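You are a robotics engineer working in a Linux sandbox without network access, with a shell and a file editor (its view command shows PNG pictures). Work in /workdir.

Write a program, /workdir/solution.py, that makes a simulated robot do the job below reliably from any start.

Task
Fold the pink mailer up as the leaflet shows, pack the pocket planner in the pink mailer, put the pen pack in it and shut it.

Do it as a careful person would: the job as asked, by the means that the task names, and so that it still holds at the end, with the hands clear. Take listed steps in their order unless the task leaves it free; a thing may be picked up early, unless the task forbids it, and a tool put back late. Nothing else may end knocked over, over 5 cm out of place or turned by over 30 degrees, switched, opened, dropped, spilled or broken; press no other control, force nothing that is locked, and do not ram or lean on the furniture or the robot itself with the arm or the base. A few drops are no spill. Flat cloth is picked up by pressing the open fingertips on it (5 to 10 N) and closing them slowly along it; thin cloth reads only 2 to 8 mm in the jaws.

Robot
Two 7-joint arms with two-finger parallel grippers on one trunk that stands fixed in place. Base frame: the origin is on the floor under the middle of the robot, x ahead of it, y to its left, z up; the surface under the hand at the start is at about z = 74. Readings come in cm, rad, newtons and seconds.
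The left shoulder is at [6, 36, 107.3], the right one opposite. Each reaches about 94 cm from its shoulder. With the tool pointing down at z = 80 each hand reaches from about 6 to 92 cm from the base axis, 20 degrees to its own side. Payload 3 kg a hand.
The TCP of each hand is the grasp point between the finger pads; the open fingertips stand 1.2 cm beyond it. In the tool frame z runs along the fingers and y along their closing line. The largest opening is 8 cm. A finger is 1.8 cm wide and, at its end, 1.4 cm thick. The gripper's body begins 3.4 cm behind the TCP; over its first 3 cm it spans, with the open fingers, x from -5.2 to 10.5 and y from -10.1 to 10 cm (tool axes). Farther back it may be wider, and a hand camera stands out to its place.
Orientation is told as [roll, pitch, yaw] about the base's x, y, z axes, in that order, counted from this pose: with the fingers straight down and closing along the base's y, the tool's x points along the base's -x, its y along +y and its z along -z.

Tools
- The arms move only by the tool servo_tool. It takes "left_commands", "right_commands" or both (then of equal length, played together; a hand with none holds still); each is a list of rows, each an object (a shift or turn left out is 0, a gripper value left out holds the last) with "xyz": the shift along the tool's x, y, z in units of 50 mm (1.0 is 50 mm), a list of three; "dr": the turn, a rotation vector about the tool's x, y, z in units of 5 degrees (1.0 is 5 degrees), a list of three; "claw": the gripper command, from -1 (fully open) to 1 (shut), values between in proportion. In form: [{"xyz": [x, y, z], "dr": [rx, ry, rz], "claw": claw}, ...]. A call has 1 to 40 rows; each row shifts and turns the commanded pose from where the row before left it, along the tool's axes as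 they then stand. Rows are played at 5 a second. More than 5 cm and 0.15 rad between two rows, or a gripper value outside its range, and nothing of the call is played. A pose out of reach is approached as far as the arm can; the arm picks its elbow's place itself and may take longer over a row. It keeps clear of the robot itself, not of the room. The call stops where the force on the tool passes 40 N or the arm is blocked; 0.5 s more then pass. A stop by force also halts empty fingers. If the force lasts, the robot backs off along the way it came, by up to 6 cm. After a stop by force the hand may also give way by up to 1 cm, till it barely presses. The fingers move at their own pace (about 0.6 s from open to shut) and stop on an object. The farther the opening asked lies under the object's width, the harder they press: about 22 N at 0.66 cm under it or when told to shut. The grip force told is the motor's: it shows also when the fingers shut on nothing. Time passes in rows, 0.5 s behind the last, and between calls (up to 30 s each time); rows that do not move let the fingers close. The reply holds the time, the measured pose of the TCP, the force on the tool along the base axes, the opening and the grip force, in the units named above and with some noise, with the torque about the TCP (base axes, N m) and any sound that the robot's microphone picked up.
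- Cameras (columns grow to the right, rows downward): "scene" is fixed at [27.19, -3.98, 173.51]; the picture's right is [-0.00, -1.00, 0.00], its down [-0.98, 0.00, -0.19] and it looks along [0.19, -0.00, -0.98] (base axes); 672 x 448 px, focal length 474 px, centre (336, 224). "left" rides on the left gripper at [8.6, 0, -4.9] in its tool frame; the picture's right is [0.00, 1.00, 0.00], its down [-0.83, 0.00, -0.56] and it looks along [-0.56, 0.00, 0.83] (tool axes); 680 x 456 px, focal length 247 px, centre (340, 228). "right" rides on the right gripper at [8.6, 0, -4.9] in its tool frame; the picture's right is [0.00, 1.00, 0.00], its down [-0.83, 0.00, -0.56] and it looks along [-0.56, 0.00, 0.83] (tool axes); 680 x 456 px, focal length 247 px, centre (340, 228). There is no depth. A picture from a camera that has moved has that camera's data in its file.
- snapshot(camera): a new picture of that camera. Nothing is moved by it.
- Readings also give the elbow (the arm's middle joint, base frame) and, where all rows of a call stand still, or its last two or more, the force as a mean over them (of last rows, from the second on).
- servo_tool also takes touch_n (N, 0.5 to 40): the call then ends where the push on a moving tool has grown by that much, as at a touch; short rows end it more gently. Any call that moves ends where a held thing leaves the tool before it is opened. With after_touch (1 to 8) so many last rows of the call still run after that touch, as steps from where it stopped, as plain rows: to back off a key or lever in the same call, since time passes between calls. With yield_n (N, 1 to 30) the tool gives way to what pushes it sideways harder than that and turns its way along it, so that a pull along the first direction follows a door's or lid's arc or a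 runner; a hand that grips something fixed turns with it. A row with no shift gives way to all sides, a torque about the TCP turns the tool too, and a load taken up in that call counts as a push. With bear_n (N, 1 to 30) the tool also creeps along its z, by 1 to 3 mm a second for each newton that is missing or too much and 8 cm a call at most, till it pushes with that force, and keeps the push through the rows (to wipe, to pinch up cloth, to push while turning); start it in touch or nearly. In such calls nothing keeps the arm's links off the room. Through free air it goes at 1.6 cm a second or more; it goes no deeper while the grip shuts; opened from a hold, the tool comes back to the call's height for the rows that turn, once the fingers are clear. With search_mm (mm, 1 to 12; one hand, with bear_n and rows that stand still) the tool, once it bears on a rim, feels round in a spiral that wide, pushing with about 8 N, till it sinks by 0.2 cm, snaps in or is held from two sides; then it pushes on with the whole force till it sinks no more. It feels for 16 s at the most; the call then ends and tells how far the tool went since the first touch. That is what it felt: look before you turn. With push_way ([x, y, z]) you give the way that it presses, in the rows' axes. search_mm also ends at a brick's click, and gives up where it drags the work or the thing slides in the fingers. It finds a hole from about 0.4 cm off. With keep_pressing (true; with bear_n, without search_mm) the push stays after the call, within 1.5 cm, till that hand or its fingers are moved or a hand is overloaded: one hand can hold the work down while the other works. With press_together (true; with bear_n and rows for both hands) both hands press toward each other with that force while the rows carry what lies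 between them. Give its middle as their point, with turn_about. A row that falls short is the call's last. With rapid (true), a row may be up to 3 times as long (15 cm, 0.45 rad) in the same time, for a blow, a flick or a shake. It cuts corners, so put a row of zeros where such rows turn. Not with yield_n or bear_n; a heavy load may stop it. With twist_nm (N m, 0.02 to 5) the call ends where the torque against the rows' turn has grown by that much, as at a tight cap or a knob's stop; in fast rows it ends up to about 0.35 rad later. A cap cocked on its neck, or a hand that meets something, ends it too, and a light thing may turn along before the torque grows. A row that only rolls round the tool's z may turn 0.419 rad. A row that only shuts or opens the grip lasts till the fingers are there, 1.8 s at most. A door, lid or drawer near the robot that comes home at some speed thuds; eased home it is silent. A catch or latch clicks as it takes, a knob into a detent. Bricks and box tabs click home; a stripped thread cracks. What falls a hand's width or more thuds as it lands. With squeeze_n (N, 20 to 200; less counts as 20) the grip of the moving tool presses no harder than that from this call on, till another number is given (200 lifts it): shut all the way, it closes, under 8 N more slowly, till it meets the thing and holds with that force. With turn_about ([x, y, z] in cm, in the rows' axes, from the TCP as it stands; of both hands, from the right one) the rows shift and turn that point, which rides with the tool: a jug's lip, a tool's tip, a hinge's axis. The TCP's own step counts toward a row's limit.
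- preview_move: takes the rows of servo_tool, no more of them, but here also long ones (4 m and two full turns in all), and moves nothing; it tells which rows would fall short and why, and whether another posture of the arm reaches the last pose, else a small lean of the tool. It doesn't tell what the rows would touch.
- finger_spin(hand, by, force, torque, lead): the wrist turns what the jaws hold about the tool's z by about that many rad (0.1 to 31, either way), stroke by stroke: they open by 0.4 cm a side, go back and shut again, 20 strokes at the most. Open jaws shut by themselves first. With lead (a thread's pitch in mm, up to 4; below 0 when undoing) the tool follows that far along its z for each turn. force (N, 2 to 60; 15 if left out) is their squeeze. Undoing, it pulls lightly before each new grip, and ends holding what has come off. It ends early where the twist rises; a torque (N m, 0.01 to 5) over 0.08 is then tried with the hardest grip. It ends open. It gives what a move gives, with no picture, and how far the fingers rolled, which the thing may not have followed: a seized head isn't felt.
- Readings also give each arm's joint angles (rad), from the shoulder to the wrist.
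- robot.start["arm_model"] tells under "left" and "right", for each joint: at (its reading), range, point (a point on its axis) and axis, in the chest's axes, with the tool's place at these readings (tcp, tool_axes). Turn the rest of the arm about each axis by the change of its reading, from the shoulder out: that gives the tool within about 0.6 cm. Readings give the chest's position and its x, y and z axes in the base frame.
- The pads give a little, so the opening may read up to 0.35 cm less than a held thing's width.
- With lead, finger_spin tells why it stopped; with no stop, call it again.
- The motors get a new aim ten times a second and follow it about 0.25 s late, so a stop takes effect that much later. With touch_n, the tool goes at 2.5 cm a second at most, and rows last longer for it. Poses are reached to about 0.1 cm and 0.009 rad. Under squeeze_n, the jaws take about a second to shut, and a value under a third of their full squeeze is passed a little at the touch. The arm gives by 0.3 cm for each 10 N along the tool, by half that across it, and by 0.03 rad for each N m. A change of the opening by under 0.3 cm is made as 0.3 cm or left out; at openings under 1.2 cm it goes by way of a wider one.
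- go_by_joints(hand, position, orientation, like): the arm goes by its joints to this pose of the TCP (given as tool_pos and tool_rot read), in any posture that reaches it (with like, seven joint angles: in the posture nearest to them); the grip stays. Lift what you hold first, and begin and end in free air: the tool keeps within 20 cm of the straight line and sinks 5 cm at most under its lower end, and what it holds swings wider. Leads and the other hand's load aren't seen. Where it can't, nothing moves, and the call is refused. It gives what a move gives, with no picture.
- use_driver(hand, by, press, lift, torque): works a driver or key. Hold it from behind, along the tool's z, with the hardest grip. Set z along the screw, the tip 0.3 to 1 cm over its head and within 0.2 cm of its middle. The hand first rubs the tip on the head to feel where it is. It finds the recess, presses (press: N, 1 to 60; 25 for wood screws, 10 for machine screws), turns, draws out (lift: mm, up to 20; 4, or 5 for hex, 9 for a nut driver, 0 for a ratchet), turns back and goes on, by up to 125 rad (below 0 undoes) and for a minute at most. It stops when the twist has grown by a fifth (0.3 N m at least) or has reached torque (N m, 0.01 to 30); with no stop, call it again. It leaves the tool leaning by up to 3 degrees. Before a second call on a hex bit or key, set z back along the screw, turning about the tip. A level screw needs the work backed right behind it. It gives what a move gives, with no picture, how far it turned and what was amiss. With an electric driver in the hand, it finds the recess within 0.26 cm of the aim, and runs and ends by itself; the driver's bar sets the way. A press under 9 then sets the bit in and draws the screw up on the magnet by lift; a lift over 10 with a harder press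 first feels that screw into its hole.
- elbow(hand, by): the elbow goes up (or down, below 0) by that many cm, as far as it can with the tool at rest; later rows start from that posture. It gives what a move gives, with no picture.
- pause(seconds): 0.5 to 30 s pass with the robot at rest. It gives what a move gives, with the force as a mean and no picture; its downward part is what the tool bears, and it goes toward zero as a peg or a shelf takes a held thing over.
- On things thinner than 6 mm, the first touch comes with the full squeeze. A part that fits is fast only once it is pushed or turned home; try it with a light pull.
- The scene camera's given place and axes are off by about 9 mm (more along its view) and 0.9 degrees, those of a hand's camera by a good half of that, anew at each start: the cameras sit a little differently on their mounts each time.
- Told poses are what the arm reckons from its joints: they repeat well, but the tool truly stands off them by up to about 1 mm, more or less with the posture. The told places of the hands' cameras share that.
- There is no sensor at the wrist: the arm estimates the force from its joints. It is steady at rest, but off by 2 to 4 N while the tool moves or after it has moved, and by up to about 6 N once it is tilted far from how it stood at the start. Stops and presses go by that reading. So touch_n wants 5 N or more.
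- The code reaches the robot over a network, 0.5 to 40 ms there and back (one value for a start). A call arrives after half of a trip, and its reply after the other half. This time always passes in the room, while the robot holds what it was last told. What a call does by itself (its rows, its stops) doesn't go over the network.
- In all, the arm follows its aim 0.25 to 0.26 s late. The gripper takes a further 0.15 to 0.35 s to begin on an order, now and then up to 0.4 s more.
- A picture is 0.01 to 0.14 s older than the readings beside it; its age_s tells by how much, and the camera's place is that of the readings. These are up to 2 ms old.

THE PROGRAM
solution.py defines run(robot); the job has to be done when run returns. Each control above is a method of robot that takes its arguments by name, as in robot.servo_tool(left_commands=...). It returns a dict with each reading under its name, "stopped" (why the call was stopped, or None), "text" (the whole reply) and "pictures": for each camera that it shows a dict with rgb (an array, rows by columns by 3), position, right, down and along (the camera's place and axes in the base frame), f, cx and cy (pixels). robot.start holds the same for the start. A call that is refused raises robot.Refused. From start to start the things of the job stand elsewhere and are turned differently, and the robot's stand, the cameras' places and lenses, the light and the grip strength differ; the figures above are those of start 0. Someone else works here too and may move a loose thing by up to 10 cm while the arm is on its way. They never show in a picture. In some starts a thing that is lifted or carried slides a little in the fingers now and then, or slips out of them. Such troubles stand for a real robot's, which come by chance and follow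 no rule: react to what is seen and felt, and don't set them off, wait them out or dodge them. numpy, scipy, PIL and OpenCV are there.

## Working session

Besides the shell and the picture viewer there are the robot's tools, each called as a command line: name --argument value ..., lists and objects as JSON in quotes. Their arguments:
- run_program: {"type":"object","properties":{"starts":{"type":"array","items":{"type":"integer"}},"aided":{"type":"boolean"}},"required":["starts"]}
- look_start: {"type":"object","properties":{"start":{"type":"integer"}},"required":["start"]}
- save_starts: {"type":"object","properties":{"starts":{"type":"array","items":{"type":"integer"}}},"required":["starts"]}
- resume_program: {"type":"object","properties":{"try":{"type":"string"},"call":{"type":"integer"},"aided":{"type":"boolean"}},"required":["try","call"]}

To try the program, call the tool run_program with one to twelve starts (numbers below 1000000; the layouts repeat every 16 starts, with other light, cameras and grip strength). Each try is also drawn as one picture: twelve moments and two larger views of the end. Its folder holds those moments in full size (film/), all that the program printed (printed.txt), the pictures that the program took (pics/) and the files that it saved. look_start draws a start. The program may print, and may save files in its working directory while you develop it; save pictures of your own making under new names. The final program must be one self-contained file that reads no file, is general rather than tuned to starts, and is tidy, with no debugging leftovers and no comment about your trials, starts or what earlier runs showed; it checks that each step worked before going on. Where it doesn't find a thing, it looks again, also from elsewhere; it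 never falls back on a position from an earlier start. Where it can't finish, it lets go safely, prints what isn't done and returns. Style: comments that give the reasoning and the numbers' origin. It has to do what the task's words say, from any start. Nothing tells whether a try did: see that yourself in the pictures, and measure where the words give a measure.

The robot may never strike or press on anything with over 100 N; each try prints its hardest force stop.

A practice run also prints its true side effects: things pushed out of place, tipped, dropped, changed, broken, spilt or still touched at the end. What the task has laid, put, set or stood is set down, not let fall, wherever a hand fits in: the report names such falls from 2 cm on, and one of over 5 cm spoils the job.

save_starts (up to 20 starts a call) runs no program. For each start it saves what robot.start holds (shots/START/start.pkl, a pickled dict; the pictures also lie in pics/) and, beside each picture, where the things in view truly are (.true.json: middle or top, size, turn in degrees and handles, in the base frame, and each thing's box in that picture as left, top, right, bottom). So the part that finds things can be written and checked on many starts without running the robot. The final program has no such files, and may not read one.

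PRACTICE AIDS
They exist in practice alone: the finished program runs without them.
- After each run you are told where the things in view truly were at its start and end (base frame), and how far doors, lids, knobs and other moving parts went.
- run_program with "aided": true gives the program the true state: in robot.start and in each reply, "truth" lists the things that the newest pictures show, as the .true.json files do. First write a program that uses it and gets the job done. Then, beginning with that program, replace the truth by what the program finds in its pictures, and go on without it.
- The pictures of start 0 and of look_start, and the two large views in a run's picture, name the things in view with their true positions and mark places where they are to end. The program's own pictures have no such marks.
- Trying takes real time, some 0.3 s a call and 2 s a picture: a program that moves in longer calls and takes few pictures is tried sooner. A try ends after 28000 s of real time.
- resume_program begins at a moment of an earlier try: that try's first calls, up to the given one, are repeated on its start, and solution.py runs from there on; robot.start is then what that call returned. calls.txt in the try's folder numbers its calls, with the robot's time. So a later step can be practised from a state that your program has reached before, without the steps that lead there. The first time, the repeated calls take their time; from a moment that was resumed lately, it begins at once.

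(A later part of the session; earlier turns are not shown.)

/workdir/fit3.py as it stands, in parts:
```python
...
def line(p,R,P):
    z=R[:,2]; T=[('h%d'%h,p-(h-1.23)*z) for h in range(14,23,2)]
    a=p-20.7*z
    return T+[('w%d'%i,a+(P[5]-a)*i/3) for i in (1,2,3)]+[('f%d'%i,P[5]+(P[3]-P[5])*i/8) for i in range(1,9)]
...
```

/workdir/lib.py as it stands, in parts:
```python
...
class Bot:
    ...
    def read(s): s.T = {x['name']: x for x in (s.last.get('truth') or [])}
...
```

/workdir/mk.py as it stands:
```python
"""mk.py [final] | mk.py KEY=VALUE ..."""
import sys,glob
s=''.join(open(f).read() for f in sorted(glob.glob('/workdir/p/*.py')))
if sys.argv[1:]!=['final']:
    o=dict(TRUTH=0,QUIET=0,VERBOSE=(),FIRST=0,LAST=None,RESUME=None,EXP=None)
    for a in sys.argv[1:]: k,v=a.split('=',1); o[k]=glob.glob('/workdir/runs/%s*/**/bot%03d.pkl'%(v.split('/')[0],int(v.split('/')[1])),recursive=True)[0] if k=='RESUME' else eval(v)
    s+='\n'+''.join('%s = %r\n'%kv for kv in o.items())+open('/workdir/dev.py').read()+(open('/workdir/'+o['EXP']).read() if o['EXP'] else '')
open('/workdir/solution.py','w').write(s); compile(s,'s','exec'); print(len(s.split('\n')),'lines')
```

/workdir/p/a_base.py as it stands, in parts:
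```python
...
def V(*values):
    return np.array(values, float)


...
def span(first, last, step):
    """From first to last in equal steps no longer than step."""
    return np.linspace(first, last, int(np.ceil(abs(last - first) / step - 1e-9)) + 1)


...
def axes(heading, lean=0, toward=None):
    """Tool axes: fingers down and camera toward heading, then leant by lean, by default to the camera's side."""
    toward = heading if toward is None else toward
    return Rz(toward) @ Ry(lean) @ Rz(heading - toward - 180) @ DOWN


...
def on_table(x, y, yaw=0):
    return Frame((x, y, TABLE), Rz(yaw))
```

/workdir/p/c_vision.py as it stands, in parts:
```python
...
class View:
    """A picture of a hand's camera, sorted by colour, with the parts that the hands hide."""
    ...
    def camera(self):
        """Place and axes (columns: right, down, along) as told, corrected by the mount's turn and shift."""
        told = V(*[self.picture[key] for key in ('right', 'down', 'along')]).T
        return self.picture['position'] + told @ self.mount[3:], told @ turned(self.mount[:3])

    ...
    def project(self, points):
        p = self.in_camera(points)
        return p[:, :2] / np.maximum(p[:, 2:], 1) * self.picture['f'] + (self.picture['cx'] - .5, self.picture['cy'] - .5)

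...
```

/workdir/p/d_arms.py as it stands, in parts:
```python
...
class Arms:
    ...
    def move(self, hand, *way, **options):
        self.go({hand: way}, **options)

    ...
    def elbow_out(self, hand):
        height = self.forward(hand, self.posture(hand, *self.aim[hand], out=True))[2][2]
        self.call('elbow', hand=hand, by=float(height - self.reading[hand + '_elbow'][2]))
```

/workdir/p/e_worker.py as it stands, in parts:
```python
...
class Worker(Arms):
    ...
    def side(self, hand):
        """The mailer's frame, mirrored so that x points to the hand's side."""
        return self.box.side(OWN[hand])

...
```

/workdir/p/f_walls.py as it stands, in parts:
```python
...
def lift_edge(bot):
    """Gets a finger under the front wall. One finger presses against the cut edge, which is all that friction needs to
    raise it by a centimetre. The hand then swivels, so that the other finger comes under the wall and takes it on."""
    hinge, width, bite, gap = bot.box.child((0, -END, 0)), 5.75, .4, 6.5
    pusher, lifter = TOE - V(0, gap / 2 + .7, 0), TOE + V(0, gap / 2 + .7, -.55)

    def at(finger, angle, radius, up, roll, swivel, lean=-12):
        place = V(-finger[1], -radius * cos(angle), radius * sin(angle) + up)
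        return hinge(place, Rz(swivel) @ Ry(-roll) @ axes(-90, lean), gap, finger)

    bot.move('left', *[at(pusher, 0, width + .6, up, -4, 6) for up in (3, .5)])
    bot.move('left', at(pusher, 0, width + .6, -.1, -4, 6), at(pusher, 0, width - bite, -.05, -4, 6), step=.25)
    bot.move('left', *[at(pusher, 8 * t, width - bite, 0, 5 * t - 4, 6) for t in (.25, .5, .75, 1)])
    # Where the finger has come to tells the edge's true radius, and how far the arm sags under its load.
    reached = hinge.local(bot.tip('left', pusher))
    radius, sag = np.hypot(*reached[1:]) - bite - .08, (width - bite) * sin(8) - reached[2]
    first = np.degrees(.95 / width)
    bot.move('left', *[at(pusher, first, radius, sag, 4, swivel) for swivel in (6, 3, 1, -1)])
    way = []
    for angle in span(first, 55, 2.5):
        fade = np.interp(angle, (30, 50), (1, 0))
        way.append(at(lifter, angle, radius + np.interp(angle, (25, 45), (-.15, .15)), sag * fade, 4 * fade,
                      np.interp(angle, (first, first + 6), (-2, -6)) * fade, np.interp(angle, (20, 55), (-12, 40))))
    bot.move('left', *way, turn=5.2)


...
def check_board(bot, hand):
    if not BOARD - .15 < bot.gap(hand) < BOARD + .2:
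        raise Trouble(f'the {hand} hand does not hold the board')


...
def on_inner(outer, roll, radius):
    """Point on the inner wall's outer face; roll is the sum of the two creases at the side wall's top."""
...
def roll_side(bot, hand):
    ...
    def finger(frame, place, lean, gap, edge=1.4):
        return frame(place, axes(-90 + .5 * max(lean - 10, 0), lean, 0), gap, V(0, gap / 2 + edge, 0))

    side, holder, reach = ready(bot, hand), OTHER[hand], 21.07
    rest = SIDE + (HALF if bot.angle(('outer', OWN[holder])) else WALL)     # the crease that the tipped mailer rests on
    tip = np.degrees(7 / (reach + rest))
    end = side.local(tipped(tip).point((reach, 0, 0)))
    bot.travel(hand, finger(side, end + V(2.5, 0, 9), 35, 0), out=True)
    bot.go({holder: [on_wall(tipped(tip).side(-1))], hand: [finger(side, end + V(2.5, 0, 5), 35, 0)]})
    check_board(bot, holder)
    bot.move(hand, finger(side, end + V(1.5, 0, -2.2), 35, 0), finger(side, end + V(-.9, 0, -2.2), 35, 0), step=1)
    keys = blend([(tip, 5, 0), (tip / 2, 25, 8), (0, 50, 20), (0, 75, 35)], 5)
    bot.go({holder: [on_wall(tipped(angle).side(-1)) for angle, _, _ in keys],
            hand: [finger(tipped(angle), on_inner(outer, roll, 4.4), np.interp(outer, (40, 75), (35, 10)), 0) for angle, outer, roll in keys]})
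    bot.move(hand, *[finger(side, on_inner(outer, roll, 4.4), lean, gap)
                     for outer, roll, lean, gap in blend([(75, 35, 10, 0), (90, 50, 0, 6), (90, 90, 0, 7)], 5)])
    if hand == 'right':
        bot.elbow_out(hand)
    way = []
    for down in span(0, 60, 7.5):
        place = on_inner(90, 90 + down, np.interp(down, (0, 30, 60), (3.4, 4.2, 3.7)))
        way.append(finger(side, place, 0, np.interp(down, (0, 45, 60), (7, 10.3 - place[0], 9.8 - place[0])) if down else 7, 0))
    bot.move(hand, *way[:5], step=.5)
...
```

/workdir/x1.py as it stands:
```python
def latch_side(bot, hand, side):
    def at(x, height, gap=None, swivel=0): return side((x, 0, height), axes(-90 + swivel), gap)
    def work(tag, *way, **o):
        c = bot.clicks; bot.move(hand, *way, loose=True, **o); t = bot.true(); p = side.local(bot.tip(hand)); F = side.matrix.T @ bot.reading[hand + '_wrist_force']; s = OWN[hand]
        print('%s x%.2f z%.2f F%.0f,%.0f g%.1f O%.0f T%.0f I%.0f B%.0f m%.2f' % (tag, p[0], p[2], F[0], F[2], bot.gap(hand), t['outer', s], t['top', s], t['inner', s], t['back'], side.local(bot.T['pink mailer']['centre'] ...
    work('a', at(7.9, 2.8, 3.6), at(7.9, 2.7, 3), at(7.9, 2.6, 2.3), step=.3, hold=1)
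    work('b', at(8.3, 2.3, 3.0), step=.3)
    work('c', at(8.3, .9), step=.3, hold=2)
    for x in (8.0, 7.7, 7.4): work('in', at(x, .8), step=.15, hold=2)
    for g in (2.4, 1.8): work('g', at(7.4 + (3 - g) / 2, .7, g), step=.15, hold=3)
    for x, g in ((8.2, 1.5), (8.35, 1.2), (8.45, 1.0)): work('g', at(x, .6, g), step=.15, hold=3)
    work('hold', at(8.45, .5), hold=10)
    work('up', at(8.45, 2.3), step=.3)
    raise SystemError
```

resume_program --try "079_start13" --call 215 --aided true

```text
start 13: the program ran to its end; ended at 442 s after 23 calls; force stops 0; side effects: order box front is still touched; order box right side is still touched; order box right inner is still touched; picture: runs/081_start13/film.png
truly, at the start (base frame, cm): pink mailer middle [60.6, 17.1, 74.1], turned -110.0 degrees; pocket planner middle [56.0, -29.6, 75.2], turned -71.0 degrees; pink mailer inside top [61.0, 17.0, 74.3], turned -110.0 degrees; pen pack middle [65.3, -26.7, 75.2], turned -76.0 degrees; pink mailer front wall middle [52.8, 19.9, 74.1], turned to 0.0 degrees (shut 90.0, open 0.0); order tray middle [60.6, -28.2, 74.5], turned -73.0 degrees; pink mailer right front ear middle [49.3, 9.6, 74.1], turned to -0.0 degrees (shut 90.0, open 0.0); pink mailer left front ear middle [56.5, 30.1, 74.1], turned to -0.0 degrees (shut 90.0, open 0.0); pink mailer right outer wall middle [56.7, 6.0, 74.1], turned to -0.0 degrees (shut 90.0, open 0.0); pink mailer left outer wall middle [64.6, 28.3, 74.1], turned to -0.0 degrees (shut 90.0, open 0.0); pink mailer back wall middle [68.5, 14.3, 74.1], turned to -0.0 degrees (shut 90.0, open 0.0); pink mailer right wall top middle [55.6, 2.9, 74.1], turned to 0.0 degrees (shut 90.0, open 0.0); pink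 mailer left wall top middle [65.7, 31.3, 74.1], turned to 0.0 degrees (shut 90.0, open 0.0); pink mailer right back ear middle [64.8, 4.1, 74.1], turned to 0.0 degrees (shut 90.0, open 0.0); pink mailer left back ear middle [72.0, 24.6, 74.1], turned to 0.0 degrees (shut 90.0, open 0.0); pink mailer right inner wall middle [54.5, -0.1, 74.1], turned to 0.0 degrees (shut 90.0, open 0.0)
truly, at the end (base frame, cm): pink mailer middle [54.6, 14.7, 74.3], turned 97.0 degrees; pink mailer inside top [54.2, 14.7, 74.5], turned 97.0 degrees; pink mailer right outer wall middle [53.5, 23.4, 77.4], turned to 90.0 degrees (shut 90.0, open 0.0); pink mailer right inner wall middle [53.5, 22.7, 77.7], turned to 111.3 degrees (shut 90.0, open 0.0); pink mailer right front ear middle [56.6, 23.5, 77.4], turned to 89.5 degrees (shut 90.0, open 0.0); pink mailer right wall top middle [53.5, 23.1, 80.5], turned to 67.5 degrees (shut 90.0, open 0.0); pink mailer right back ear middle [50.1, 22.7, 77.5], turned to 89.8 degrees (shut 90.0, open 0.0); pink mailer left front ear middle [58.8, 6.8, 77.2], turned to 93.4 degrees (shut 90.0, open 0.0); pink mailer front wall middle [60.0, 15.4, 77.3], turned to 88.7 degrees (shut 90.0, open 0.0); pink mailer left outer wall middle [56.2, 3.0, 74.2], turned to 0.7 degrees (shut 90.0, open 0.0); pink mailer left back ear middle [52.3, 5.8, 77.3], turned to 89.6 degrees (shut 90.0, open 0.0); pink mailer back wall middle [48.8, 13.9, 77.2], turned to 81.8 degrees (shut 90.0, open 0.0); pink mailer right lid wing middle [46.3, 23.4, 85.4], turned to -1.2 degrees (shut 90.0, open 0.0); pink mailer lid middle [47.6, 13.7, 85.3], turned to 0.5 degrees (shut 90.0, open 0.0); pink mailer left inner wall middle [57.0, -3.4, 74.3], turned to 0.2 degrees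 (shut 90.0, open 0.0); pink mailer left lid wing middle [48.7, 3.9, 85.2], turned to -3.3 degrees (shut 90.0, open 0.0)
truly, parts that move: pink mailer front wall turns from 90 (shut) to 0 (open) degrees: 0 at the start, 0 to 90 on the way, 88.7 at the end; pink mailer right front ear turns from 90 (shut) to 0 (open) degrees: -0 at the start, -0 to 96.7 on the way, 89.5 at the end; pink mailer left front ear turns from 90 (shut) to 0 (open) degrees: -0 at the start, -0 to 93.5 on the way, 93.4 at the end; pink mailer right outer wall turns from 90 (shut) to 0 (open) degrees: -0 at the start, -0 to 90.8 on the way, 90 at the end; pink mailer left outer wall turns from 90 (shut) to 0 (open) degrees: -0 at the start, -0 to 11 on the way, 0.7 at the end; pink mailer back wall turns from 90 (shut) to 0 (open) degrees: -0 at the start, -0 to 81.8 on the way, 81.8 at the end; pink mailer right wall top turns from 90 (shut) to 0 (open) degrees: 0 at the start, 0 to 70.4 on the way, 67.5 at the end; pink mailer left wall top turns from 90 (shut) to 0 (open) degrees: 0 at the start, 0 to 0 on the way, 0 at the end
a x7.84 z2.66 F-0,3 g2.3 O89 T54 I106 B77 m-0.09 
b x8.10 z2.42 F-2,6 g3.0 O89 T52 I107 B77 m-0.09 
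c x8.05 z1.90 F-1,27 g3.1 O89 T54 I106 B78 m-0.09 
in x7.89 z1.87 F1,31 g3.1 O90 T57 I103 B78 m-0.09 
in x7.78 z1.83 F7,31 g3.0 O91 T60 I99 B79 m-0.09 
in x7.68 z1.81 F11,29 g3.0 O91 T63 I96 B79 m-0.20 
g x7.72 z1.79 F5,32 g2.5 O91 T65 I97 B80 m-0.20 
g x7.94 z1.76 F2,32 g1.9 O89 T68 I100 B80 m-0.20 
g x8.09 z1.75 F2,33 g1.6 O89 T70 I102 B81 m-0.20 
g x8.22 z1.76 F1,31 g1.4 O90 T70 I105 B81 m-0.20 
g x8.24 z1.76 F-1,30 g1.3 O90 T70 I105 B81 m-0.20 
hold x8.25 z1.76 F-1,33 g1.3 O90 T70 I105 B82 m-0.20 
up x8.39 z2.22 F-1,1 g1.0 O90 T68 I111 B82 m-0.09 STOP
folding the left side wall #216-238 f-=93 F=89 b-=90 B=82 f+=90 W-=-3 b+=90 O+=90 T+=68 I+=111
```

```bash
cd /workdir; python - <<'E'
s=open('x1.py').read()
i=s.index("    work('a'")
s=s[:i]+'''    work('a', at(7.9, 2.8, 3.6), at(7.9, 2.7, 3), at(7.9, 2.6, 2.3), step=.3, hold=1)
    for k in range(3):
        work('pinch', at(8.3, 2.5, 1.5), at(8.48, 2.5, .9), step=.15, hold=4)
        work('press', at(8.48, .7), step=.3, hold=5)
        work('open', at(8.48, .7, 1.5), hold=5)
        work('hold', at(8.48, .55), hold=10)
        print('clicks', bot.clicks)
        if bot.clicks >= 2: break
        work('up', at(8.48, 2.4), step=.3)
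    raise SystemError
'''
open('x1.py','w').write(s)
E
python mk.py TRUTH=1 QUIET=1 FIRST=8 LAST=9 RESUME=079_start13/215 "EXP='x1.py'"; ls start0/pics runs/079_start0/pics | head -20
```

```text
1345 lines
runs/079_start0/pics:
000_left.json
000_left.png
000_right.json
000_right.png
000_scene.json
000_scene.png
003_left.json
003_left.png
006_left.json
006_left.png
008_left.json
008_left.png
011_left.json
011_left.png
017_right.json
017_right.png
019_right.json
019_right.png
022_right.json
```

resume_program --try "079_start13" --call 215 --aided true

```text
start 13: the program ran to its end; ended at 458 s after 26 calls; force stops 0; side effects: order box front is still touched; order box right inner is still touched; picture: runs/082_start13/film.png
truly, at the start (base frame, cm): pink mailer middle [60.6, 17.1, 74.1], turned -110.0 degrees; pocket planner middle [56.0, -29.6, 75.2], turned -71.0 degrees; pink mailer inside top [61.0, 17.0, 74.3], turned -110.0 degrees; pen pack middle [65.3, -26.7, 75.2], turned -76.0 degrees; pink mailer front wall middle [52.8, 19.9, 74.1], turned to 0.0 degrees (shut 90.0, open 0.0); order tray middle [60.6, -28.2, 74.5], turned -73.0 degrees; pink mailer right front ear middle [49.3, 9.6, 74.1], turned to -0.0 degrees (shut 90.0, open 0.0); pink mailer left front ear middle [56.5, 30.1, 74.1], turned to -0.0 degrees (shut 90.0, open 0.0); pink mailer right outer wall middle [56.7, 6.0, 74.1], turned to -0.0 degrees (shut 90.0, open 0.0); pink mailer left outer wall middle [64.6, 28.3, 74.1], turned to -0.0 degrees (shut 90.0, open 0.0); pink mailer back wall middle [68.5, 14.3, 74.1], turned to -0.0 degrees (shut 90.0, open 0.0); pink mailer right wall top middle [55.6, 2.9, 74.1], turned to 0.0 degrees (shut 90.0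, open 0.0); pink mailer left wall top middle [65.7, 31.3, 74.1], turned to 0.0 degrees (shut 90.0, open 0.0); pink mailer right back ear middle [64.8, 4.1, 74.1], turned to 0.0 degrees (shut 90.0, open 0.0); pink mailer left back ear middle [72.0, 24.6, 74.1], turned to 0.0 degrees (shut 90.0, open 0.0); pink mailer right inner wall middle [54.5, -0.1, 74.1], turned to 0.0 degrees (shut 90.0, open 0.0)
truly, at the end (base frame, cm): pink mailer middle [54.6, 14.7, 74.2], turned 97.0 degrees; pink mailer inside top [54.2, 14.7, 74.3], turned 97.0 degrees; pink mailer right outer wall middle [53.5, 23.5, 77.2], turned to 89.8 degrees (shut 90.0, open 0.0); pink mailer right inner wall middle [53.6, 22.7, 77.5], turned to 110.4 degrees (shut 90.0, open 0.0); pink mailer right wall top middle [53.5, 23.2, 80.3], turned to 64.4 degrees (shut 90.0, open 0.0); pink mailer right front ear middle [56.6, 23.6, 77.1], turned to 89.5 degrees (shut 90.0, open 0.0); pink mailer right back ear middle [50.1, 22.8, 77.3], turned to 89.5 degrees (shut 90.0, open 0.0); pink mailer left front ear middle [58.7, 6.8, 77.1], turned to 93.3 degrees (shut 90.0, open 0.0); pink mailer front wall middle [60.0, 15.4, 77.2], turned to 88.7 degrees (shut 90.0, open 0.0); pink mailer left outer wall middle [56.1, 3.0, 74.2], turned to 0.6 degrees (shut 90.0, open 0.0); pink mailer left back ear middle [52.2, 5.9, 77.3], turned to 89.6 degrees (shut 90.0, open 0.0); pink mailer back wall middle [48.8, 14.0, 77.1], turned to 81.5 degrees (shut 90.0, open 0.0); pink mailer right lid wing middle [46.3, 23.6, 85.2], turned to -1.2 degrees (shut 90.0, open 0.0); pink mailer lid middle [47.6, 13.9, 85.2], turned to 0.4 degrees (shut 90.0, open 0.0); pink mailer left inner wall middle [56.9, -3.4, 74.3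], turned to 0.2 degrees (shut 90.0, open 0.0); pink mailer left lid wing middle [48.7, 4.1, 85.2], turned to -3.3 degrees (shut 90.0, open 0.0)
truly, parts that move: pink mailer front wall turns from 90 (shut) to 0 (open) degrees: 0 at the start, 0 to 89.3 on the way, 88.7 at the end; pink mailer right front ear turns from 90 (shut) to 0 (open) degrees: -0 at the start, -0 to 93.3 on the way, 89.5 at the end; pink mailer left front ear turns from 90 (shut) to 0 (open) degrees: -0 at the start, -0 to 93.5 on the way, 93.3 at the end; pink mailer right outer wall turns from 90 (shut) to 0 (open) degrees: -0 at the start, -0 to 90.4 on the way, 89.8 at the end; pink mailer left outer wall turns from 90 (shut) to 0 (open) degrees: -0 at the start, -0 to 11 on the way, 0.6 at the end; pink mailer back wall turns from 90 (shut) to 0 (open) degrees: -0 at the start, -0 to 82.1 on the way, 81.5 at the end; pink mailer right wall top turns from 90 (shut) to 0 (open) degrees: 0 at the start, 0 to 71.5 on the way, 64.4 at the end; pink mailer left wall top turns from 90 (shut) to 0 (open) degrees: 0 at the start, 0 to 0 on the way, 0 at the end
a x7.77 z2.75 F-2,6 g2.4 O89 T50 I106 B76 m-0.09 
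pinch x8.19 z2.72 F-3,5 g1.7 O90 T50 I115 B77 m0.01 
press x8.17 z1.97 F2,36 g1.5 O90 T48 I122 B78 m0.01 
open x8.11 z2.01 F-2,4 g1.6 O90 T48 I122 B79 m-0.09 
hold x8.16 z1.94 F-1,7 g1.5 O90 T54 I118 B80 m-0.09 STOP
clicks 0
up x8.51 z2.25 F-2,-0 g1.4 O90 T54 I120 B80 m0.03 
pinch x8.46 z2.38 F-2,1 g1.0 O90 T58 I120 B80 m0.01 
press x8.47 z1.79 F2,32 g1.0 O90 T66 I113 B81 m-0.09 
open x8.44 z1.90 F1,1 g1.6 O90 T62 I113 B81 m-0.09 
hold x8.36 z1.74 F-0,34 g1.6 O90 T70 I105 B82 m-0.09 
clicks 0
up x8.49 z2.24 F-3,0 g1.6 O90 T64 I112 B82 m-0.09 
pinch x8.48 z2.35 F-1,0 g0.9 O90 T61 I118 B81 m0.01 
press x8.46 z1.75 F2,31 g1.0 O90 T72 I108 B82 m-0.09 
open x8.44 z1.84 F-1,2 g1.6 O90 T65 I110 B82 m-0.09 
hold x8.36 z1.75 F1,34 g1.5 O90 T71 I104 B82 m-0.09 
clicks 0
up x8.45 z2.24 F0,1 g1.6 O90 T64 I110 B82 m-0.09 
folding the left side wall #216-241 f-=93 F=89 b-=90 B=82 f+=90 W-=-3 b+=90 O+=90 T+=64 I+=110
```

```bash
cd /workdir; cat > rect.py <<'E'
import pickle,glob,sys
exec(''.join(open(f).read() for f in sorted(glob.glob('/workdir/p/*.py'))))
def load(f):
    d=pickle.load(open(f,'rb')); p=dict(d['picture']); p['rgb']=cv2.imdecode(p['rgb'],1)
    v=View(p,d['mount'],[]); v.clear=np.unpackbits(d['clear'])[:v.clear.size].reshape(v.clear.shape)>0; return d,v
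E
python - <<'E'
exec(open('/workdir/rect.py').read())
out=[]
for f in sorted(glob.glob('/workdir/runs/079_start13/**/view0[2-6]*.pkl',recursive=True)):
    d,v=load(f); t=d['truth']; print(f[-7:],d['step'],d['hand'],np.round(v.camera()[0]-V(t['x'],t['y'],74),1))
E
```

```text
021.pkl finding the things right [-12.  -49.2  33.2]
023.pkl finding the things right [-12.1 -49.2  33.2]
026.pkl raising the front wall left [ 0.2 12.2 31.3]
032.pkl raising the front wall left [ 0.8 24.5 18.4]
033.pkl raising the front wall right [ 13.9 -24.6  16.5]
044.pkl raising the front wall left [-1.3 11.8 31.2]
049.pkl raising the front wall left [ 4.9  7.6 18.4]
050.pkl raising the front wall right [  2.2 -22.5  18.4]
061.pkl raising the front wall left [-2.9  9.1 31.3]
066.pkl raising the front wall left [-0.5 28.8 21.3]
069.pkl raising the front wall left [-0.5 28.7 21.4]
```

```bash
cd /workdir; python - <<'E'
exec(open('/workdir/rect.py').read())
d,v=load(glob.glob('/workdir/runs/079_start13/**/view049.pkl',recursive=True)[0]); t=d['truth']; fr=on_table(t['x'],t['y'],t['yaw'])
ims=[]
for n in ('049','044','061'):
  d,v=load(glob.glob('/workdir/runs/079_start13/**/view%s.pkl'%n,recursive=True)[0]); t=d['truth']; fr=on_table(t['x'],t['y'],t['yaw'])
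  xs,ys=np.meshgrid(np.arange(-23,23,1/30),np.arange(6.5,-6.5,-1/30))
  P=np.stack([xs.ravel(),ys.ravel(),np.full(xs.size,.29)],1)@fr.matrix.T+fr.origin
  px=v.project(P).astype(np.float32); im=cv2.remap(v.picture['rgb'],px[:,0].reshape(xs.shape),px[:,1].reshape(xs.shape),cv2.INTER_CUBIC)
  for x in (-21.07,-8.82,-8.15,8.15,8.82,21.07): cv2.line(im,(int((x+23)*30),0),(int((x+23)*30),40),(0,0,255),1)
  ims.append(im)
cv2.imwrite('v/a.png',np.vstack(ims)[...,::-1])
E
```

```text
(no output)
```

View /workdir/v/a.png

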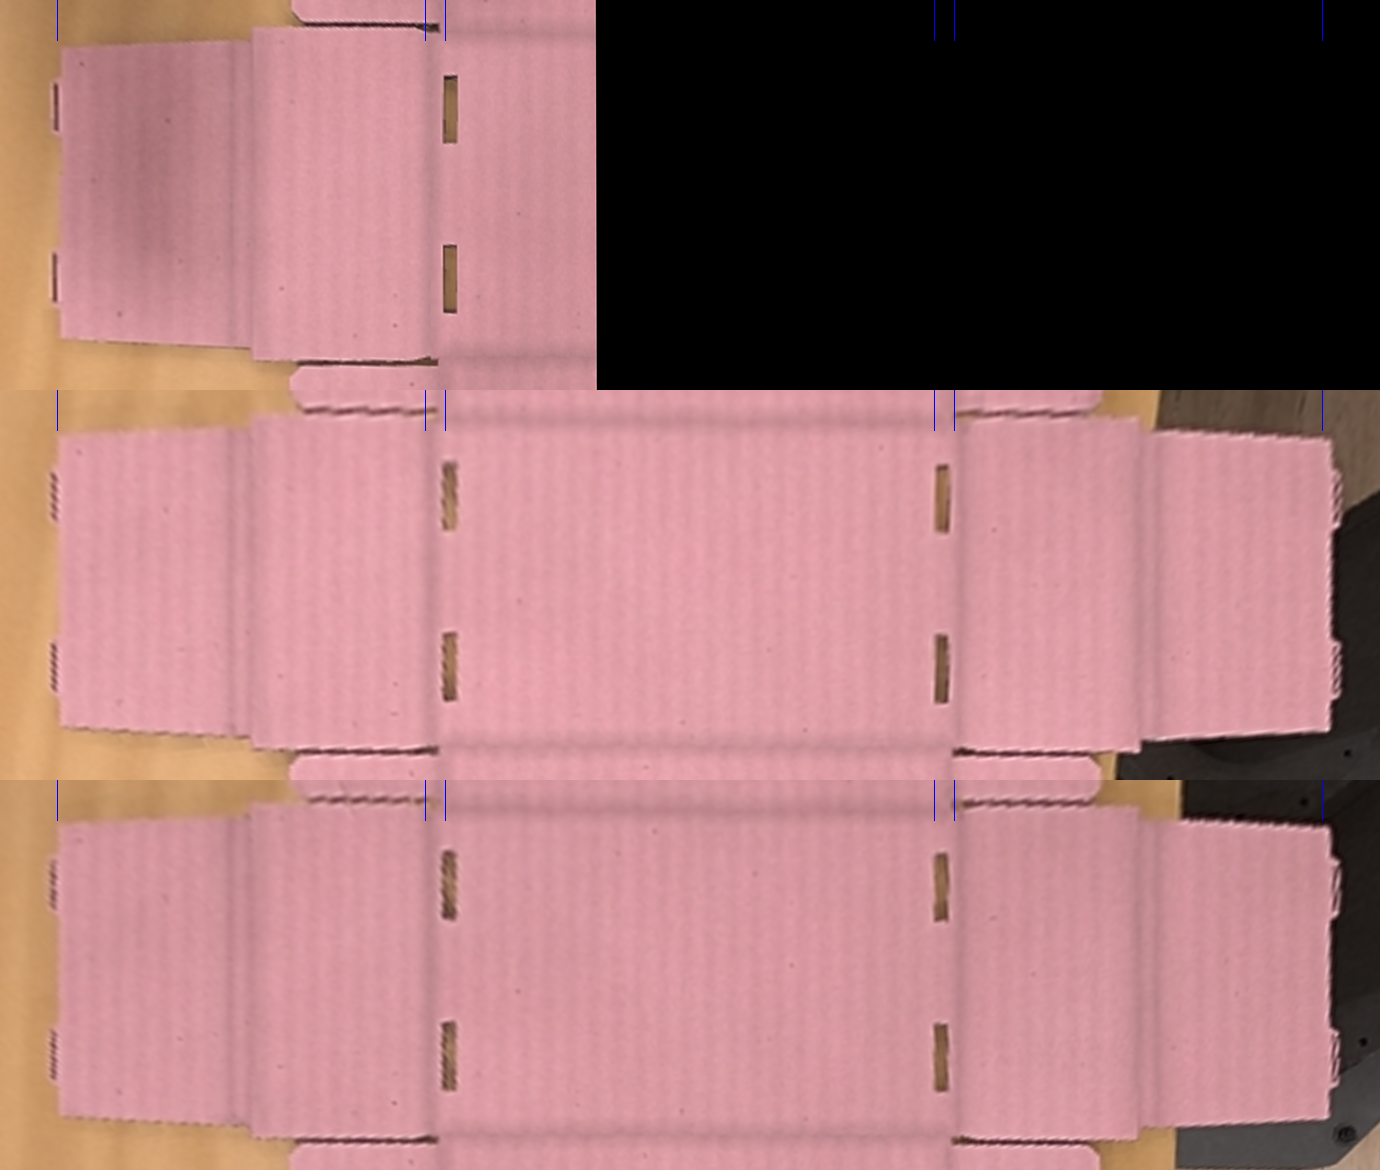

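```bash
cd /workdir; python - <<'E'
s=open('p/f_walls.py').read()
i=s.index("    way = []\n    for down in span(0, 60, 7.5):"); j=s.index("    check_board(bot, holder)\n    latch_side")
open('f_walls_old.py','w').write(s)
s=s[:i]+s[j:]
open('p/f_walls.py','w').write(s)
s=open('x1.py').read()
i=s.index("    work('a'")
s=s[:i]+'''    def fk(x, z, outer=9.2): return at((x + outer) / 2, z, outer - x)
    work('lev', fk(5, 6.25, 10.5), fk(7.1, 6.25, 9.6), step=.4, hold=2)
    for z in (5.9, 5.6, 5.3, 5.0): work('dn', fk(7.1, z, 9.6), step=.15, hold=2)
    work('hold', fk(7.1, 5, 9.6), hold=15)
    for z in (4.4, 3.6, 2.4): work('dn', fk(7.1, z, 9.3), step=.25, hold=1)
    work('pinch', at(8.3, 2.3, 1.5), at(8.48, 2.3, .9), step=.15, hold=4)
    work('press', at(8.48, .8), step=.3, hold=5)
    print('clicks', bot.clicks)
    raise SystemError
'''
open('x1.py','w').write(s)
E
python mk.py TRUTH=1 QUIET=1 FIRST=8 LAST=9 RESUME=079_start13/215 "EXP='x1.py'"
```

```text
1338 lines
```

resume_program --try "079_start13" --call 215 --aided true

```text
start 13: the program ran to its end; ended at 436 s after 19 calls; force stops 5, the hardest at 46 N; side effects: order box front is still touched; order box right roll is still touched; order box right inner is still touched; picture: runs/083_start13/film.png
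truly, at the start (base frame, cm): pink mailer middle [60.6, 17.1, 74.1], turned -110.0 degrees; pocket planner middle [56.0, -29.6, 75.2], turned -71.0 degrees; pink mailer inside top [61.0, 17.0, 74.3], turned -110.0 degrees; pen pack middle [65.3, -26.7, 75.2], turned -76.0 degrees; pink mailer front wall middle [52.8, 19.9, 74.1], turned to 0.0 degrees (shut 90.0, open 0.0); order tray middle [60.6, -28.2, 74.5], turned -73.0 degrees; pink mailer right front ear middle [49.3, 9.6, 74.1], turned to -0.0 degrees (shut 90.0, open 0.0); pink mailer left front ear middle [56.5, 30.1, 74.1], turned to -0.0 degrees (shut 90.0, open 0.0); pink mailer right outer wall middle [56.7, 6.0, 74.1], turned to -0.0 degrees (shut 90.0, open 0.0); pink mailer left outer wall middle [64.6, 28.3, 74.1], turned to -0.0 degrees (shut 90.0, open 0.0); pink mailer back wall middle [68.5, 14.3, 74.1], turned to -0.0 degrees (shut 90.0, open 0.0); pink mailer right wall top middle [55.6, 2.9, 74.1], turned to 0.0 degrees (shut 90.0, open 0.0); pink mailer left wall top middle [65.7, 31.3, 74.1], turned to 0.0 degrees (shut 90.0, open 0.0); pink mailer right back ear middle [64.8, 4.1, 74.1], turned to 0.0 degrees (shut 90.0, open 0.0); pink mailer left back ear middle [72.0, 24.6, 74.1], turned to 0.0 degrees (shut 90.0, open 0.0); pink mailer right inner wall middle [54.5, -0.1, 74.1], turned to 0.0 degrees (shut 90.0, open 0.0)
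truly, at the end (base frame, cm): pink mailer middle [54.6, 14.8, 74.2], turned 97.0 degrees; pink mailer inside top [54.2, 14.7, 74.3], turned 97.0 degrees; pink mailer right wall top middle [53.5, 23.4, 80.2], turned to 73.7 degrees (shut 90.0, open 0.0); pink mailer right inner wall middle [53.9, 20.2, 80.1], turned to 20.4 degrees (shut 90.0, open 0.0); pink mailer left front ear middle [58.7, 6.9, 77.0], turned to 93.4 degrees (shut 90.0, open 0.0); pink mailer right outer wall middle [53.5, 23.6, 77.1], turned to 88.3 degrees (shut 90.0, open 0.0); pink mailer right front ear middle [56.6, 23.5, 77.0], turned to 93.3 degrees (shut 90.0, open 0.0); pink mailer front wall middle [60.0, 15.5, 77.1], turned to 89.2 degrees (shut 90.0, open 0.0); pink mailer right back ear middle [49.9, 22.6, 77.4], turned to 93.7 degrees (shut 90.0, open 0.0); pink mailer right lid wing middle [45.8, 23.6, 85.1], turned to -1.2 degrees (shut 90.0, open 0.0); pink mailer left outer wall middle [56.1, 3.1, 74.2], turned to 0.7 degrees (shut 90.0, open 0.0); pink mailer left back ear middle [52.0, 5.9, 77.4], turned to 89.6 degrees (shut 90.0, open 0.0); pink mailer back wall middle [48.6, 14.0, 77.1], turned to 78.3 degrees (shut 90.0, open 0.0); pink mailer lid middle [47.1, 13.8, 85.1], turned to 0.8 degrees (shut 90.0, open 0.0); pink mailer left inner wall middle [56.9, -3.4, 74.3], turned to 0.2 degrees (shut 90.0, open 0.0); pink mailer left lid wing middle [48.2, 4.1, 85.1], turned to -3.3 degrees (shut 90.0, open 0.0)
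truly, parts that move: pink mailer front wall turns from 90 (shut) to 0 (open) degrees: 0 at the start, 0 to 89.3 on the way, 89.2 at the end; pink mailer right front ear turns from 90 (shut) to 0 (open) degrees: -0 at the start, -0 to 93.3 on the way, 93.3 at the end; pink mailer left front ear turns from 90 (shut) to 0 (open) degrees: -0 at the start, -0 to 93.5 on the way, 93.4 at the end; pink mailer right outer wall turns from 90 (shut) to 0 (open) degrees: -0 at the start, -0 to 89.4 on the way, 88.3 at the end; pink mailer left outer wall turns from 90 (shut) to 0 (open) degrees: -0 at the start, -0 to 10.7 on the way, 0.7 at the end; pink mailer back wall turns from 90 (shut) to 0 (open) degrees: -0 at the start, -0 to 78.3 on the way, 78.3 at the end; pink mailer right wall top turns from 90 (shut) to 0 (open) degrees: 0 at the start, 0 to 76.6 on the way, 73.7 at the end; pink mailer left wall top turns from 90 (shut) to 0 (open) degrees: 0 at the start, 0 to 0 on the way, 0 at the end
lev x8.00 z6.43 F-1,6 g2.6 O79 T75 I25 B76 m0.03 
dn x8.05 z6.34 F-2,14 g2.6 O79 T73 I28 B76 m0.03 
dn x8.04 z6.32 F-0,21 g2.6 O79 T73 I29 B77 m0.03 
dn x8.04 z6.30 F1,29 g2.6 O79 T73 I30 B77 m-0.07 
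dn x8.05 z6.29 F0,37 g2.6 O79 T73 I30 B77 m-0.07 
hold x8.05 z6.27 F0,36 g2.6 O78 T74 I29 B78 m-0.07 
  NOTE 230 STOP stopped in row 2 (left hand): the force on the tool passed its limit at 42 N (the readings
dn x8.05 z6.27 F-1,2 g3.6 O84 T75 I24 B78 m0.01 STOP
  NOTE 231 STOP stopped in row 8 (left hand): the force on the tool passed its limit at 45 N (the readings
dn x7.94 z6.32 F1,6 g2.2 O84 T76 I22 B78 m0.01 STOP
  NOTE 232 STOP stopped in row 7 (left hand): the force on the tool passed its limit at 45 N (the readings
dn x7.76 z6.31 F2,8 g2.2 O85 T77 I21 B78 m0.01 STOP
  NOTE 233 STOP stopped in row 12 (left hand): the force on the tool passed its limit at 46 N (the reading
pinch x7.69 z6.33 F-0,8 g1.5 O88 T75 I19 B78 m0.01 STOP
  NOTE 234 STOP stopped in row 6 (left hand): the force on the tool passed its limit at 44 N (the readings
press x7.65 z6.35 F-0,9 g1.5 O88 T74 I20 B78 m0.01 STOP
clicks 0
folding the left side wall #216-234 f-=93 F=89 b-=90 B=78 f+=93 W-=-3 b+=94 O+=88 T+=74 I+=20
```

```bash
cd /workdir; python - <<'E'
s=open('p/f_walls.py').read()
i=s.index("    bot.move(hand, *[finger(side, on_inner(outer, roll, 4.4), lean, gap)"); j=s.index("    check_board(bot, holder)\n    latch_side")
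s=s[:i]+s[j:]
open('p/f_walls.py','w').write(s)
s=open('x1.py').read()
i=s.index("    def fk(")
s=s[:i]+'''    def fk(x, z, gap, lean=20): return side((x, 0, z), axes(-90, lean, 0), gap, V(0, gap / 2, 0))
    work('a', fk(10.1, 8.6, 2.5, 15), fk(9.2, 7.6, 2.5), step=.4)
    if hand == 'right': bot.elbow_out(hand)
    work('b', fk(8.2, 7.1, 2.5), step=.3)
    work('c', fk(7.5, 6.4, 2.3), step=.3)
    for z in (5.8, 5.3, 4.9): work('dn', fk(7.3, z, 2.1), step=.15, hold=2)
    work('hold', fk(7.3, 4.9, 2.1), hold=15)
    for z, l in ((4.2, 12), (3.4, 5), (2.4, 0)): work('dn', fk(7.1, z, 2.2, l), step=.25, hold=1)
    work('pinch', at(8.3, 2.3, 1.5), at(8.48, 2.3, .9), step=.15, hold=4)
    work('press', at(8.48, .8), step=.3, hold=5)
    print('clicks', bot.clicks)
    raise SystemError
'''
open('x1.py','w').write(s)
E
python mk.py TRUTH=1 QUIET=1 FIRST=8 LAST=9 RESUME=079_start13/215 "EXP='x1.py'"
```

```text
1337 lines
```

resume_program --try "079_start13" --call 215 --aided true

```text
start 13: the program ran to its end; ended at 433 s after 19 calls; force stops 7, the hardest at 48 N; side effects: order box front is still touched; order box right inner is still touched; picture: runs/084_start13/film.png
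truly, at the start (base frame, cm): pink mailer middle [60.6, 17.1, 74.1], turned -110.0 degrees; pocket planner middle [56.0, -29.6, 75.2], turned -71.0 degrees; pink mailer inside top [61.0, 17.0, 74.3], turned -110.0 degrees; pen pack middle [65.3, -26.7, 75.2], turned -76.0 degrees; pink mailer front wall middle [52.8, 19.9, 74.1], turned to 0.0 degrees (shut 90.0, open 0.0); order tray middle [60.6, -28.2, 74.5], turned -73.0 degrees; pink mailer right front ear middle [49.3, 9.6, 74.1], turned to -0.0 degrees (shut 90.0, open 0.0); pink mailer left front ear middle [56.5, 30.1, 74.1], turned to -0.0 degrees (shut 90.0, open 0.0); pink mailer right outer wall middle [56.7, 6.0, 74.1], turned to -0.0 degrees (shut 90.0, open 0.0); pink mailer left outer wall middle [64.6, 28.3, 74.1], turned to -0.0 degrees (shut 90.0, open 0.0); pink mailer back wall middle [68.5, 14.3, 74.1], turned to -0.0 degrees (shut 90.0, open 0.0); pink mailer right wall top middle [55.6, 2.9, 74.1], turned to 0.0 degrees (shut 90.0, open 0.0); pink mailer left wall top middle [65.7, 31.3, 74.1], turned to 0.0 degrees (shut 90.0, open 0.0); pink mailer right back ear middle [64.8, 4.1, 74.1], turned to 0.0 degrees (shut 90.0, open 0.0); pink mailer left back ear middle [72.0, 24.6, 74.1], turned to 0.0 degrees (shut 90.0, open 0.0); pink mailer right inner wall middle [54.5, -0.1, 74.1], turned to 0.0 degrees (shut 90.0, open 0.0)
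truly, at the end (base frame, cm): pink mailer middle [55.0, 14.4, 74.2], turned 97.0 degrees; pink mailer inside top [54.6, 14.3, 74.3], turned 97.0 degrees; pink mailer right wall top middle [53.9, 22.8, 80.2], turned to 70.1 degrees (shut 90.0, open 0.0); pink mailer right inner wall middle [54.3, 19.6, 80.2], turned to 21.6 degrees (shut 90.0, open 0.0); pink mailer left front ear middle [59.1, 6.5, 77.0], turned to 93.4 degrees (shut 90.0, open 0.0); pink mailer right outer wall middle [53.8, 23.1, 77.1], turned to 90.5 degrees (shut 90.0, open 0.0); pink mailer right front ear middle [57.0, 23.1, 77.0], turned to 93.8 degrees (shut 90.0, open 0.0); pink mailer front wall middle [60.4, 15.1, 77.1], turned to 88.8 degrees (shut 90.0, open 0.0); pink mailer right back ear middle [50.3, 22.1, 77.4], turned to 95.6 degrees (shut 90.0, open 0.0); pink mailer right lid wing middle [46.3, 23.2, 85.2], turned to -1.2 degrees (shut 90.0, open 0.0); pink mailer left outer wall middle [56.5, 2.7, 74.2], turned to 0.6 degrees (shut 90.0, open 0.0); pink mailer left back ear middle [52.5, 5.5, 77.4], turned to 89.6 degrees (shut 90.0, open 0.0); pink mailer back wall middle [49.1, 13.6, 77.1], turned to 79.3 degrees (shut 90.0, open 0.0); pink mailer lid middle [47.6, 13.5, 85.1], turned to 0.6 degrees (shut 90.0, open 0.0); pink mailer left inner wall middle [57.3, -3.8, 74.3], turned to 0.2 degrees (shut 90.0, open 0.0); pink mailer left lid wing middle [48.8, 3.7, 85.2], turned to -3.3 degrees (shut 90.0, open 0.0)
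truly, parts that move: pink mailer front wall turns from 90 (shut) to 0 (open) degrees: 0 at the start, 0 to 89.2 on the way, 88.8 at the end; pink mailer right front ear turns from 90 (shut) to 0 (open) degrees: -0 at the start, -0 to 116.2 on the way, 93.8 at the end; pink mailer left front ear turns from 90 (shut) to 0 (open) degrees: -0 at the start, -0 to 93.5 on the way, 93.4 at the end; pink mailer right outer wall turns from 90 (shut) to 0 (open) degrees: -0 at the start, -0 to 91.3 on the way, 90.5 at the end; pink mailer left outer wall turns from 90 (shut) to 0 (open) degrees: -0 at the start, -0 to 11.1 on the way, 0.6 at the end; pink mailer back wall turns from 90 (shut) to 0 (open) degrees: -0 at the start, -0 to 79.3 on the way, 79.3 at the end; pink mailer right wall top turns from 90 (shut) to 0 (open) degrees: 0 at the start, 0 to 75.2 on the way, 70.1 at the end; pink mailer left wall top turns from 90 (shut) to 0 (open) degrees: 0 at the start, 0 to 0 on the way, 0 at the end
a x10.37 z7.33 F5,5 g2.5 O91 T14 I10 B75 m-0.19 
b x9.39 z6.75 F3,4 g2.5 O91 T42 I11 B75 m-0.19 
c x8.72 z6.26 F7,6 g2.1 O91 T60 I9 B75 m-0.28 
dn x8.57 z6.05 F9,17 g2.1 O91 T68 I8 B75 m-0.38 
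dn x8.54 z5.92 F8,28 g2.2 O91 T75 I6 B76 m-0.38 
  NOTE 228 STOP stopped in row 5 (left hand): the force on the tool passed its limit at 43 N (the readings
dn x8.62 z6.12 F3,8 g2.2 O91 T65 I4 B76 m-0.40 STOP
  NOTE 229 STOP stopped in row 2 (left hand): the force on the tool passed its limit at 48 N (the readings
hold x8.59 z6.07 F1,9 g2.2 O91 T65 I17 B77 m-0.41 STOP
  NOTE 230 STOP stopped in row 7 (left hand): the force on the tool passed its limit at 44 N (the readings
dn x8.53 z6.19 F3,10 g2.2 O91 T64 I17 B77 m-0.41 STOP
  NOTE 231 STOP stopped in row 7 (left hand): the force on the tool passed its limit at 42 N (the readings
dn x8.50 z6.22 F1,11 g2.2 O91 T65 I20 B78 m-0.42 STOP
  NOTE 232 STOP stopped in row 7 (left hand): the force on the tool passed its limit at 43 N (the readings
dn x8.41 z6.25 F0,8 g2.2 O91 T67 I21 B78 m-0.42 STOP
  NOTE 233 STOP stopped in row 10 (left hand): the force on the tool passed its limit at 41 N (the reading
pinch x8.08 z6.27 F1,9 g1.5 O90 T72 I20 B79 m-0.44 STOP
  NOTE 234 STOP stopped in row 6 (left hand): the force on the tool passed its limit at 42 N (the readings
press x8.09 z6.30 F1,6 g1.5 O90 T70 I22 B79 m-0.44 STOP
clicks 0
folding the left side wall #216-234 f-=93 F=89 b-=90 B=79 f+=94 W-=-3 b+=96 O+=90 T+=70 I+=22
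```

```bash
cd /workdir; cp f_walls_old.py p/f_walls.py; cat gh.py; grep -n "back wall\|straight" runs/079_start*/printed.txt
```

```text
"""ghost run of the final modules over layouts"""
import sys,glob,json,pickle,kin
for f in sorted(glob.glob('p/*.py')): exec(open(f).read())
np.set_printoptions(precision=1,suppress=True,linewidth=200)
class Gh:
    class Refused(Exception): pass
    def __init__(s,i,shift=(0,0,0)):
        st=pickle.load(open(f'shots/{i}/start.pkl','rb')); s.T={}
        for c in ('left','right','scene'):
            for t in json.load(open(f'shots/{i}/pics/000_{c}.true.json'))['things']: s.T[t['name']]=t
        m=s.T['pink mailer']; s.blank=V(*m['centre'][:2],m['yaw'])+shift
        a,b=s.T['pocket planner'],s.T['pen pack']; s.tray=Frame((*(V(*a['centre'])+b['centre'])[:2]/2,74),Rz(a['yaw']-2))
        s.arm={h:kin.Arm(h) for h in HANDS}; s.q={h:V(*st[h+'_joint angles']) for h in HANDS}; s.cmd={h:s.arm[h].fk(s.q[h])[:2] for h in HANDS}; s.gap={h:8 for h in HANDS}
        s.w={}; s.start=s.reply()|{'arm_model':st['arm_model']}; s.leaf=s.T.get('mailer leaflet',{'centre':[DEPTH[i]+9.5]})['centre'][0]-9.5; s.prev=None; s.n=0; s.bot=None
    def reply(s):
        r={'stopped':None,'text':'','chest position':[0,0,107.3],'chest axes':np.eye(3)}
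        for h,(p,R) in s.cmd.items(): r.update({h+'_tool_pos':list(p),h+'_tool_rot':list(Rotation.from_matrix(R@DOWN).as_euler('xyz')),h+'_wrist_force':[0,0,0],h+'_finger_gap':max(.27,s.gap[h]),h+'_joint angles':list(s.q[h]),h+'_elbow':list(s.arm[h].fk(s.q[h])[2][3])})
        return r
    def worst(s,k,v,lim):
        if v<lim and v<s.w.get(k,(99,))[0]: s.w[k]=round(float(v),1),s.n
    def check(s,ik=True):
        K={}
        for h in HANDS:
            if ik: s.q[h],e=s.arm[h].ik(*s.cmd[h],s.q[h],20); s.worst(h[0]+'!',-e*30,-.1)
            K[h]=s.arm[h].fk(s.q[h]); m=np.minimum(s.q[h]-s.arm[h].lim[:,0],s.arm[h].lim[:,1]-s.q[h]); s.worst(h[0]+'j'+str(m.argmin()+1),m.min(),.08)
            c,r=kin.balls(K[h],-OWN[h]); hp=kin.HP@K[h][1].T+K[h][0]; P=np.vstack([c,hp]); r=np.r_[r,0*hp[:,0]]
            u=V(19,26)/32.2; d=P[:,[0,2]]-(s.leaf,74); t=np.clip(d@u,0,32.2); dist=np.linalg.norm(d-t[:,None]*u,axis=1)*np.where((d[:,0]>d[:,1]*19/26)&(d[:,1]<26),-1,1)
            s.worst(h[0]+'-leaf',(dist-r).min(),3)
            l=(P-s.tray.origin)@s.tray.matrix; s.worst(h[0]+'-tray',(np.linalg.norm(np.maximum(np.abs(l)-(8.5,11.5,1.2),0),axis=1)-r).min(),2)
            s.worst(h[0]+'-wall',(P[:,1]-r).min()+48,1)
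            if s.bot and s.bot.state and s.bot.angle('back')>45:
                C=MAILER.corners(s.bot.state); Q=np.vstack([np.linspace(C[a],C[b],5) for f in MAILER.faces[::2] for a,b in zip(f,np.roll(f,1))])
                s.worst(h[0]+'arm-box',(kin.cdist(c,Q)-kin.balls(K[h],-OWN[h])[1][:,None]).min(),1.5)
                if not ik: s.worst(h[0]+'travel-box',kin.cdist(hp,Q).min() if s.mover==h else 9,2)
        s.worst('elbow',K['right'][2][3][1],-41.5); a,hh,t=kin.clearance(K['left'],K['right']); s.worst('arms',a,2.5); s.worst('hands',hh,2); s.worst('table',t,2)
        tips=[s.cmd[h][0]+TIP*s.cmd[h][1][:,2] for h in HANDS]
        if max(t[2] for t in tips)<74.15:
            if s.prev is not None:
                da=wrap(azimuth(tips[0]-tips[1])-azimuth(s.prev[0]-s.prev[1])); p=tips[0]+Rz(da)@(V(*s.blank[:2],0)-s.prev[0]); s.blank=V(*p[:2],s.blank[2]+da)
                C=MAILER.corners(dict(zip(('x','y','yaw'),s.blank))); l=(C-s.tray.origin)@s.tray.matrix
                s.worst('blank-tray',np.linalg.norm(np.maximum(np.abs(l[:,:2])-(8.5,11.5),0),axis=1).min(),1.5); s.worst('blank-leaf',s.leaf-C[:,0].max(),2)
            s.prev=tips
        else: s.prev=None
    def servo_tool(s,left_commands=None,right_commands=None,**kw):
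        C={h:c for h,c in (('left',left_commands),('right',right_commands)) if c}; n=len(next(iter(C.values()))); s.n+=1
        for i in range(n):
            for h in C:
                p,R=s.cmd[h]; row=C[h][i]; s.cmd[h]=(p+R@np.array(row.get('xyz',[0,0,0]))*5,R@turned(np.array(row.get('dr',[0,0,0]))*5))
                if 'claw' in row: s.gap[h]=4*(1-row['claw'])
                assert 0<=s.gap[h]<=8
            if row and (i%2==0 or i==n-1): s.check()
        return s.reply()
    def go_by_joints(s,hand,position,orientation,like):
        p,R=V(*position),Rotation.from_euler('xyz',orientation).as_matrix()@DOWN; q0=s.q[hand]; q1,e=s.arm[hand].ik(p,R,V(*like)); s.n+=1; s.worst(hand[0]+'!!',-e*30,-.1); s.mover=hand
        for t in span(0,1,.15/max(.15,np.abs(q1-q0).max())): s.q[hand]=q0+(q1-q0)*t; s.cmd[hand]=s.arm[hand].fk(s.q[hand])[:2]; s.check(False)
        s.cmd[hand]=p,R; return s.reply()
    def elbow(s,hand,by): return kin._elbow2(s,hand,by)
    def pause(s,seconds): return s.reply()
DEPTH=[74,88,78,92,86,90,84,90,82,90,99,76,90,92,80,92]
class W(Worker):
    def view(s,h): return None
    def recognise(s,views,panels=()):
        if not s.angle('front'): s.state.update(zip(('x','y','yaw'),s.robot.blank))
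        return True
    def find_blank(s): s.travel('left',watch(WORLD,(55,10,0),180,8,40)); s.recognise([])
    def calibrate(s,h):
        for w in s.lookouts(h): s.travel(h,w)
        s.park(h)
    def find_item(s,item):
        s.travel('right',watch(WORLD,(56,-28,0),210,15,34)); t=s.robot.T[item.name]; s.item=item
        return dict(zip('xyz',t['centre']),yaw=t['yaw'])
    def gap(s,h): return s.item.size[1] if s.packing and h=='right' and s.robot.gap[h]==0 else super().gap(h)
    def load(s,h): s.k=getattr(s,'k',0)+1; return 24*(s.k%2==0)
    packing=False
def latch_side(bot,hand,side):
    bot.move(hand,side((8.5,0,1),axes(-90),2.3),side((8.5,0,9),axes(-90))); bot.travel(hand, side((21,-5,16), axes(-90))); bot.state.update({(panel, OWN[hand]): 90 for panel in ('outer', 'top', 'inner')},back=89)
if __name__=='__main__':
  for i in eval(sys.argv[1]):
    G=Gh(i); free_depth=lambda v: G.leaf; bot=G.bot=W(G)
    for name,step,*a in STEPS[:int(sys.argv[2])]:
        bot.packing=step is pack; n0=G.n; step(bot,*a)
        if G.w: print(i,name,'%d-%d'%(n0,G.n),' '.join('%s:%g@%d'%(k,*v) for k,v in G.w.items())); G.w={}
    print(i,'calls',G.n,flush=True)
runs/079_start0/printed.txt:3:raising the back wall #70-90 F=89 B=69
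runs/079_start0/printed.txt:8:straightening the back wall #151-175 B=78 W-=-4
runs/079_start13/printed.txt:5:raising the back wall #111-130 F=89 B=69
runs/079_start13/printed.txt:10:straightening the back wall #191-215 B=78 W-=-3
```

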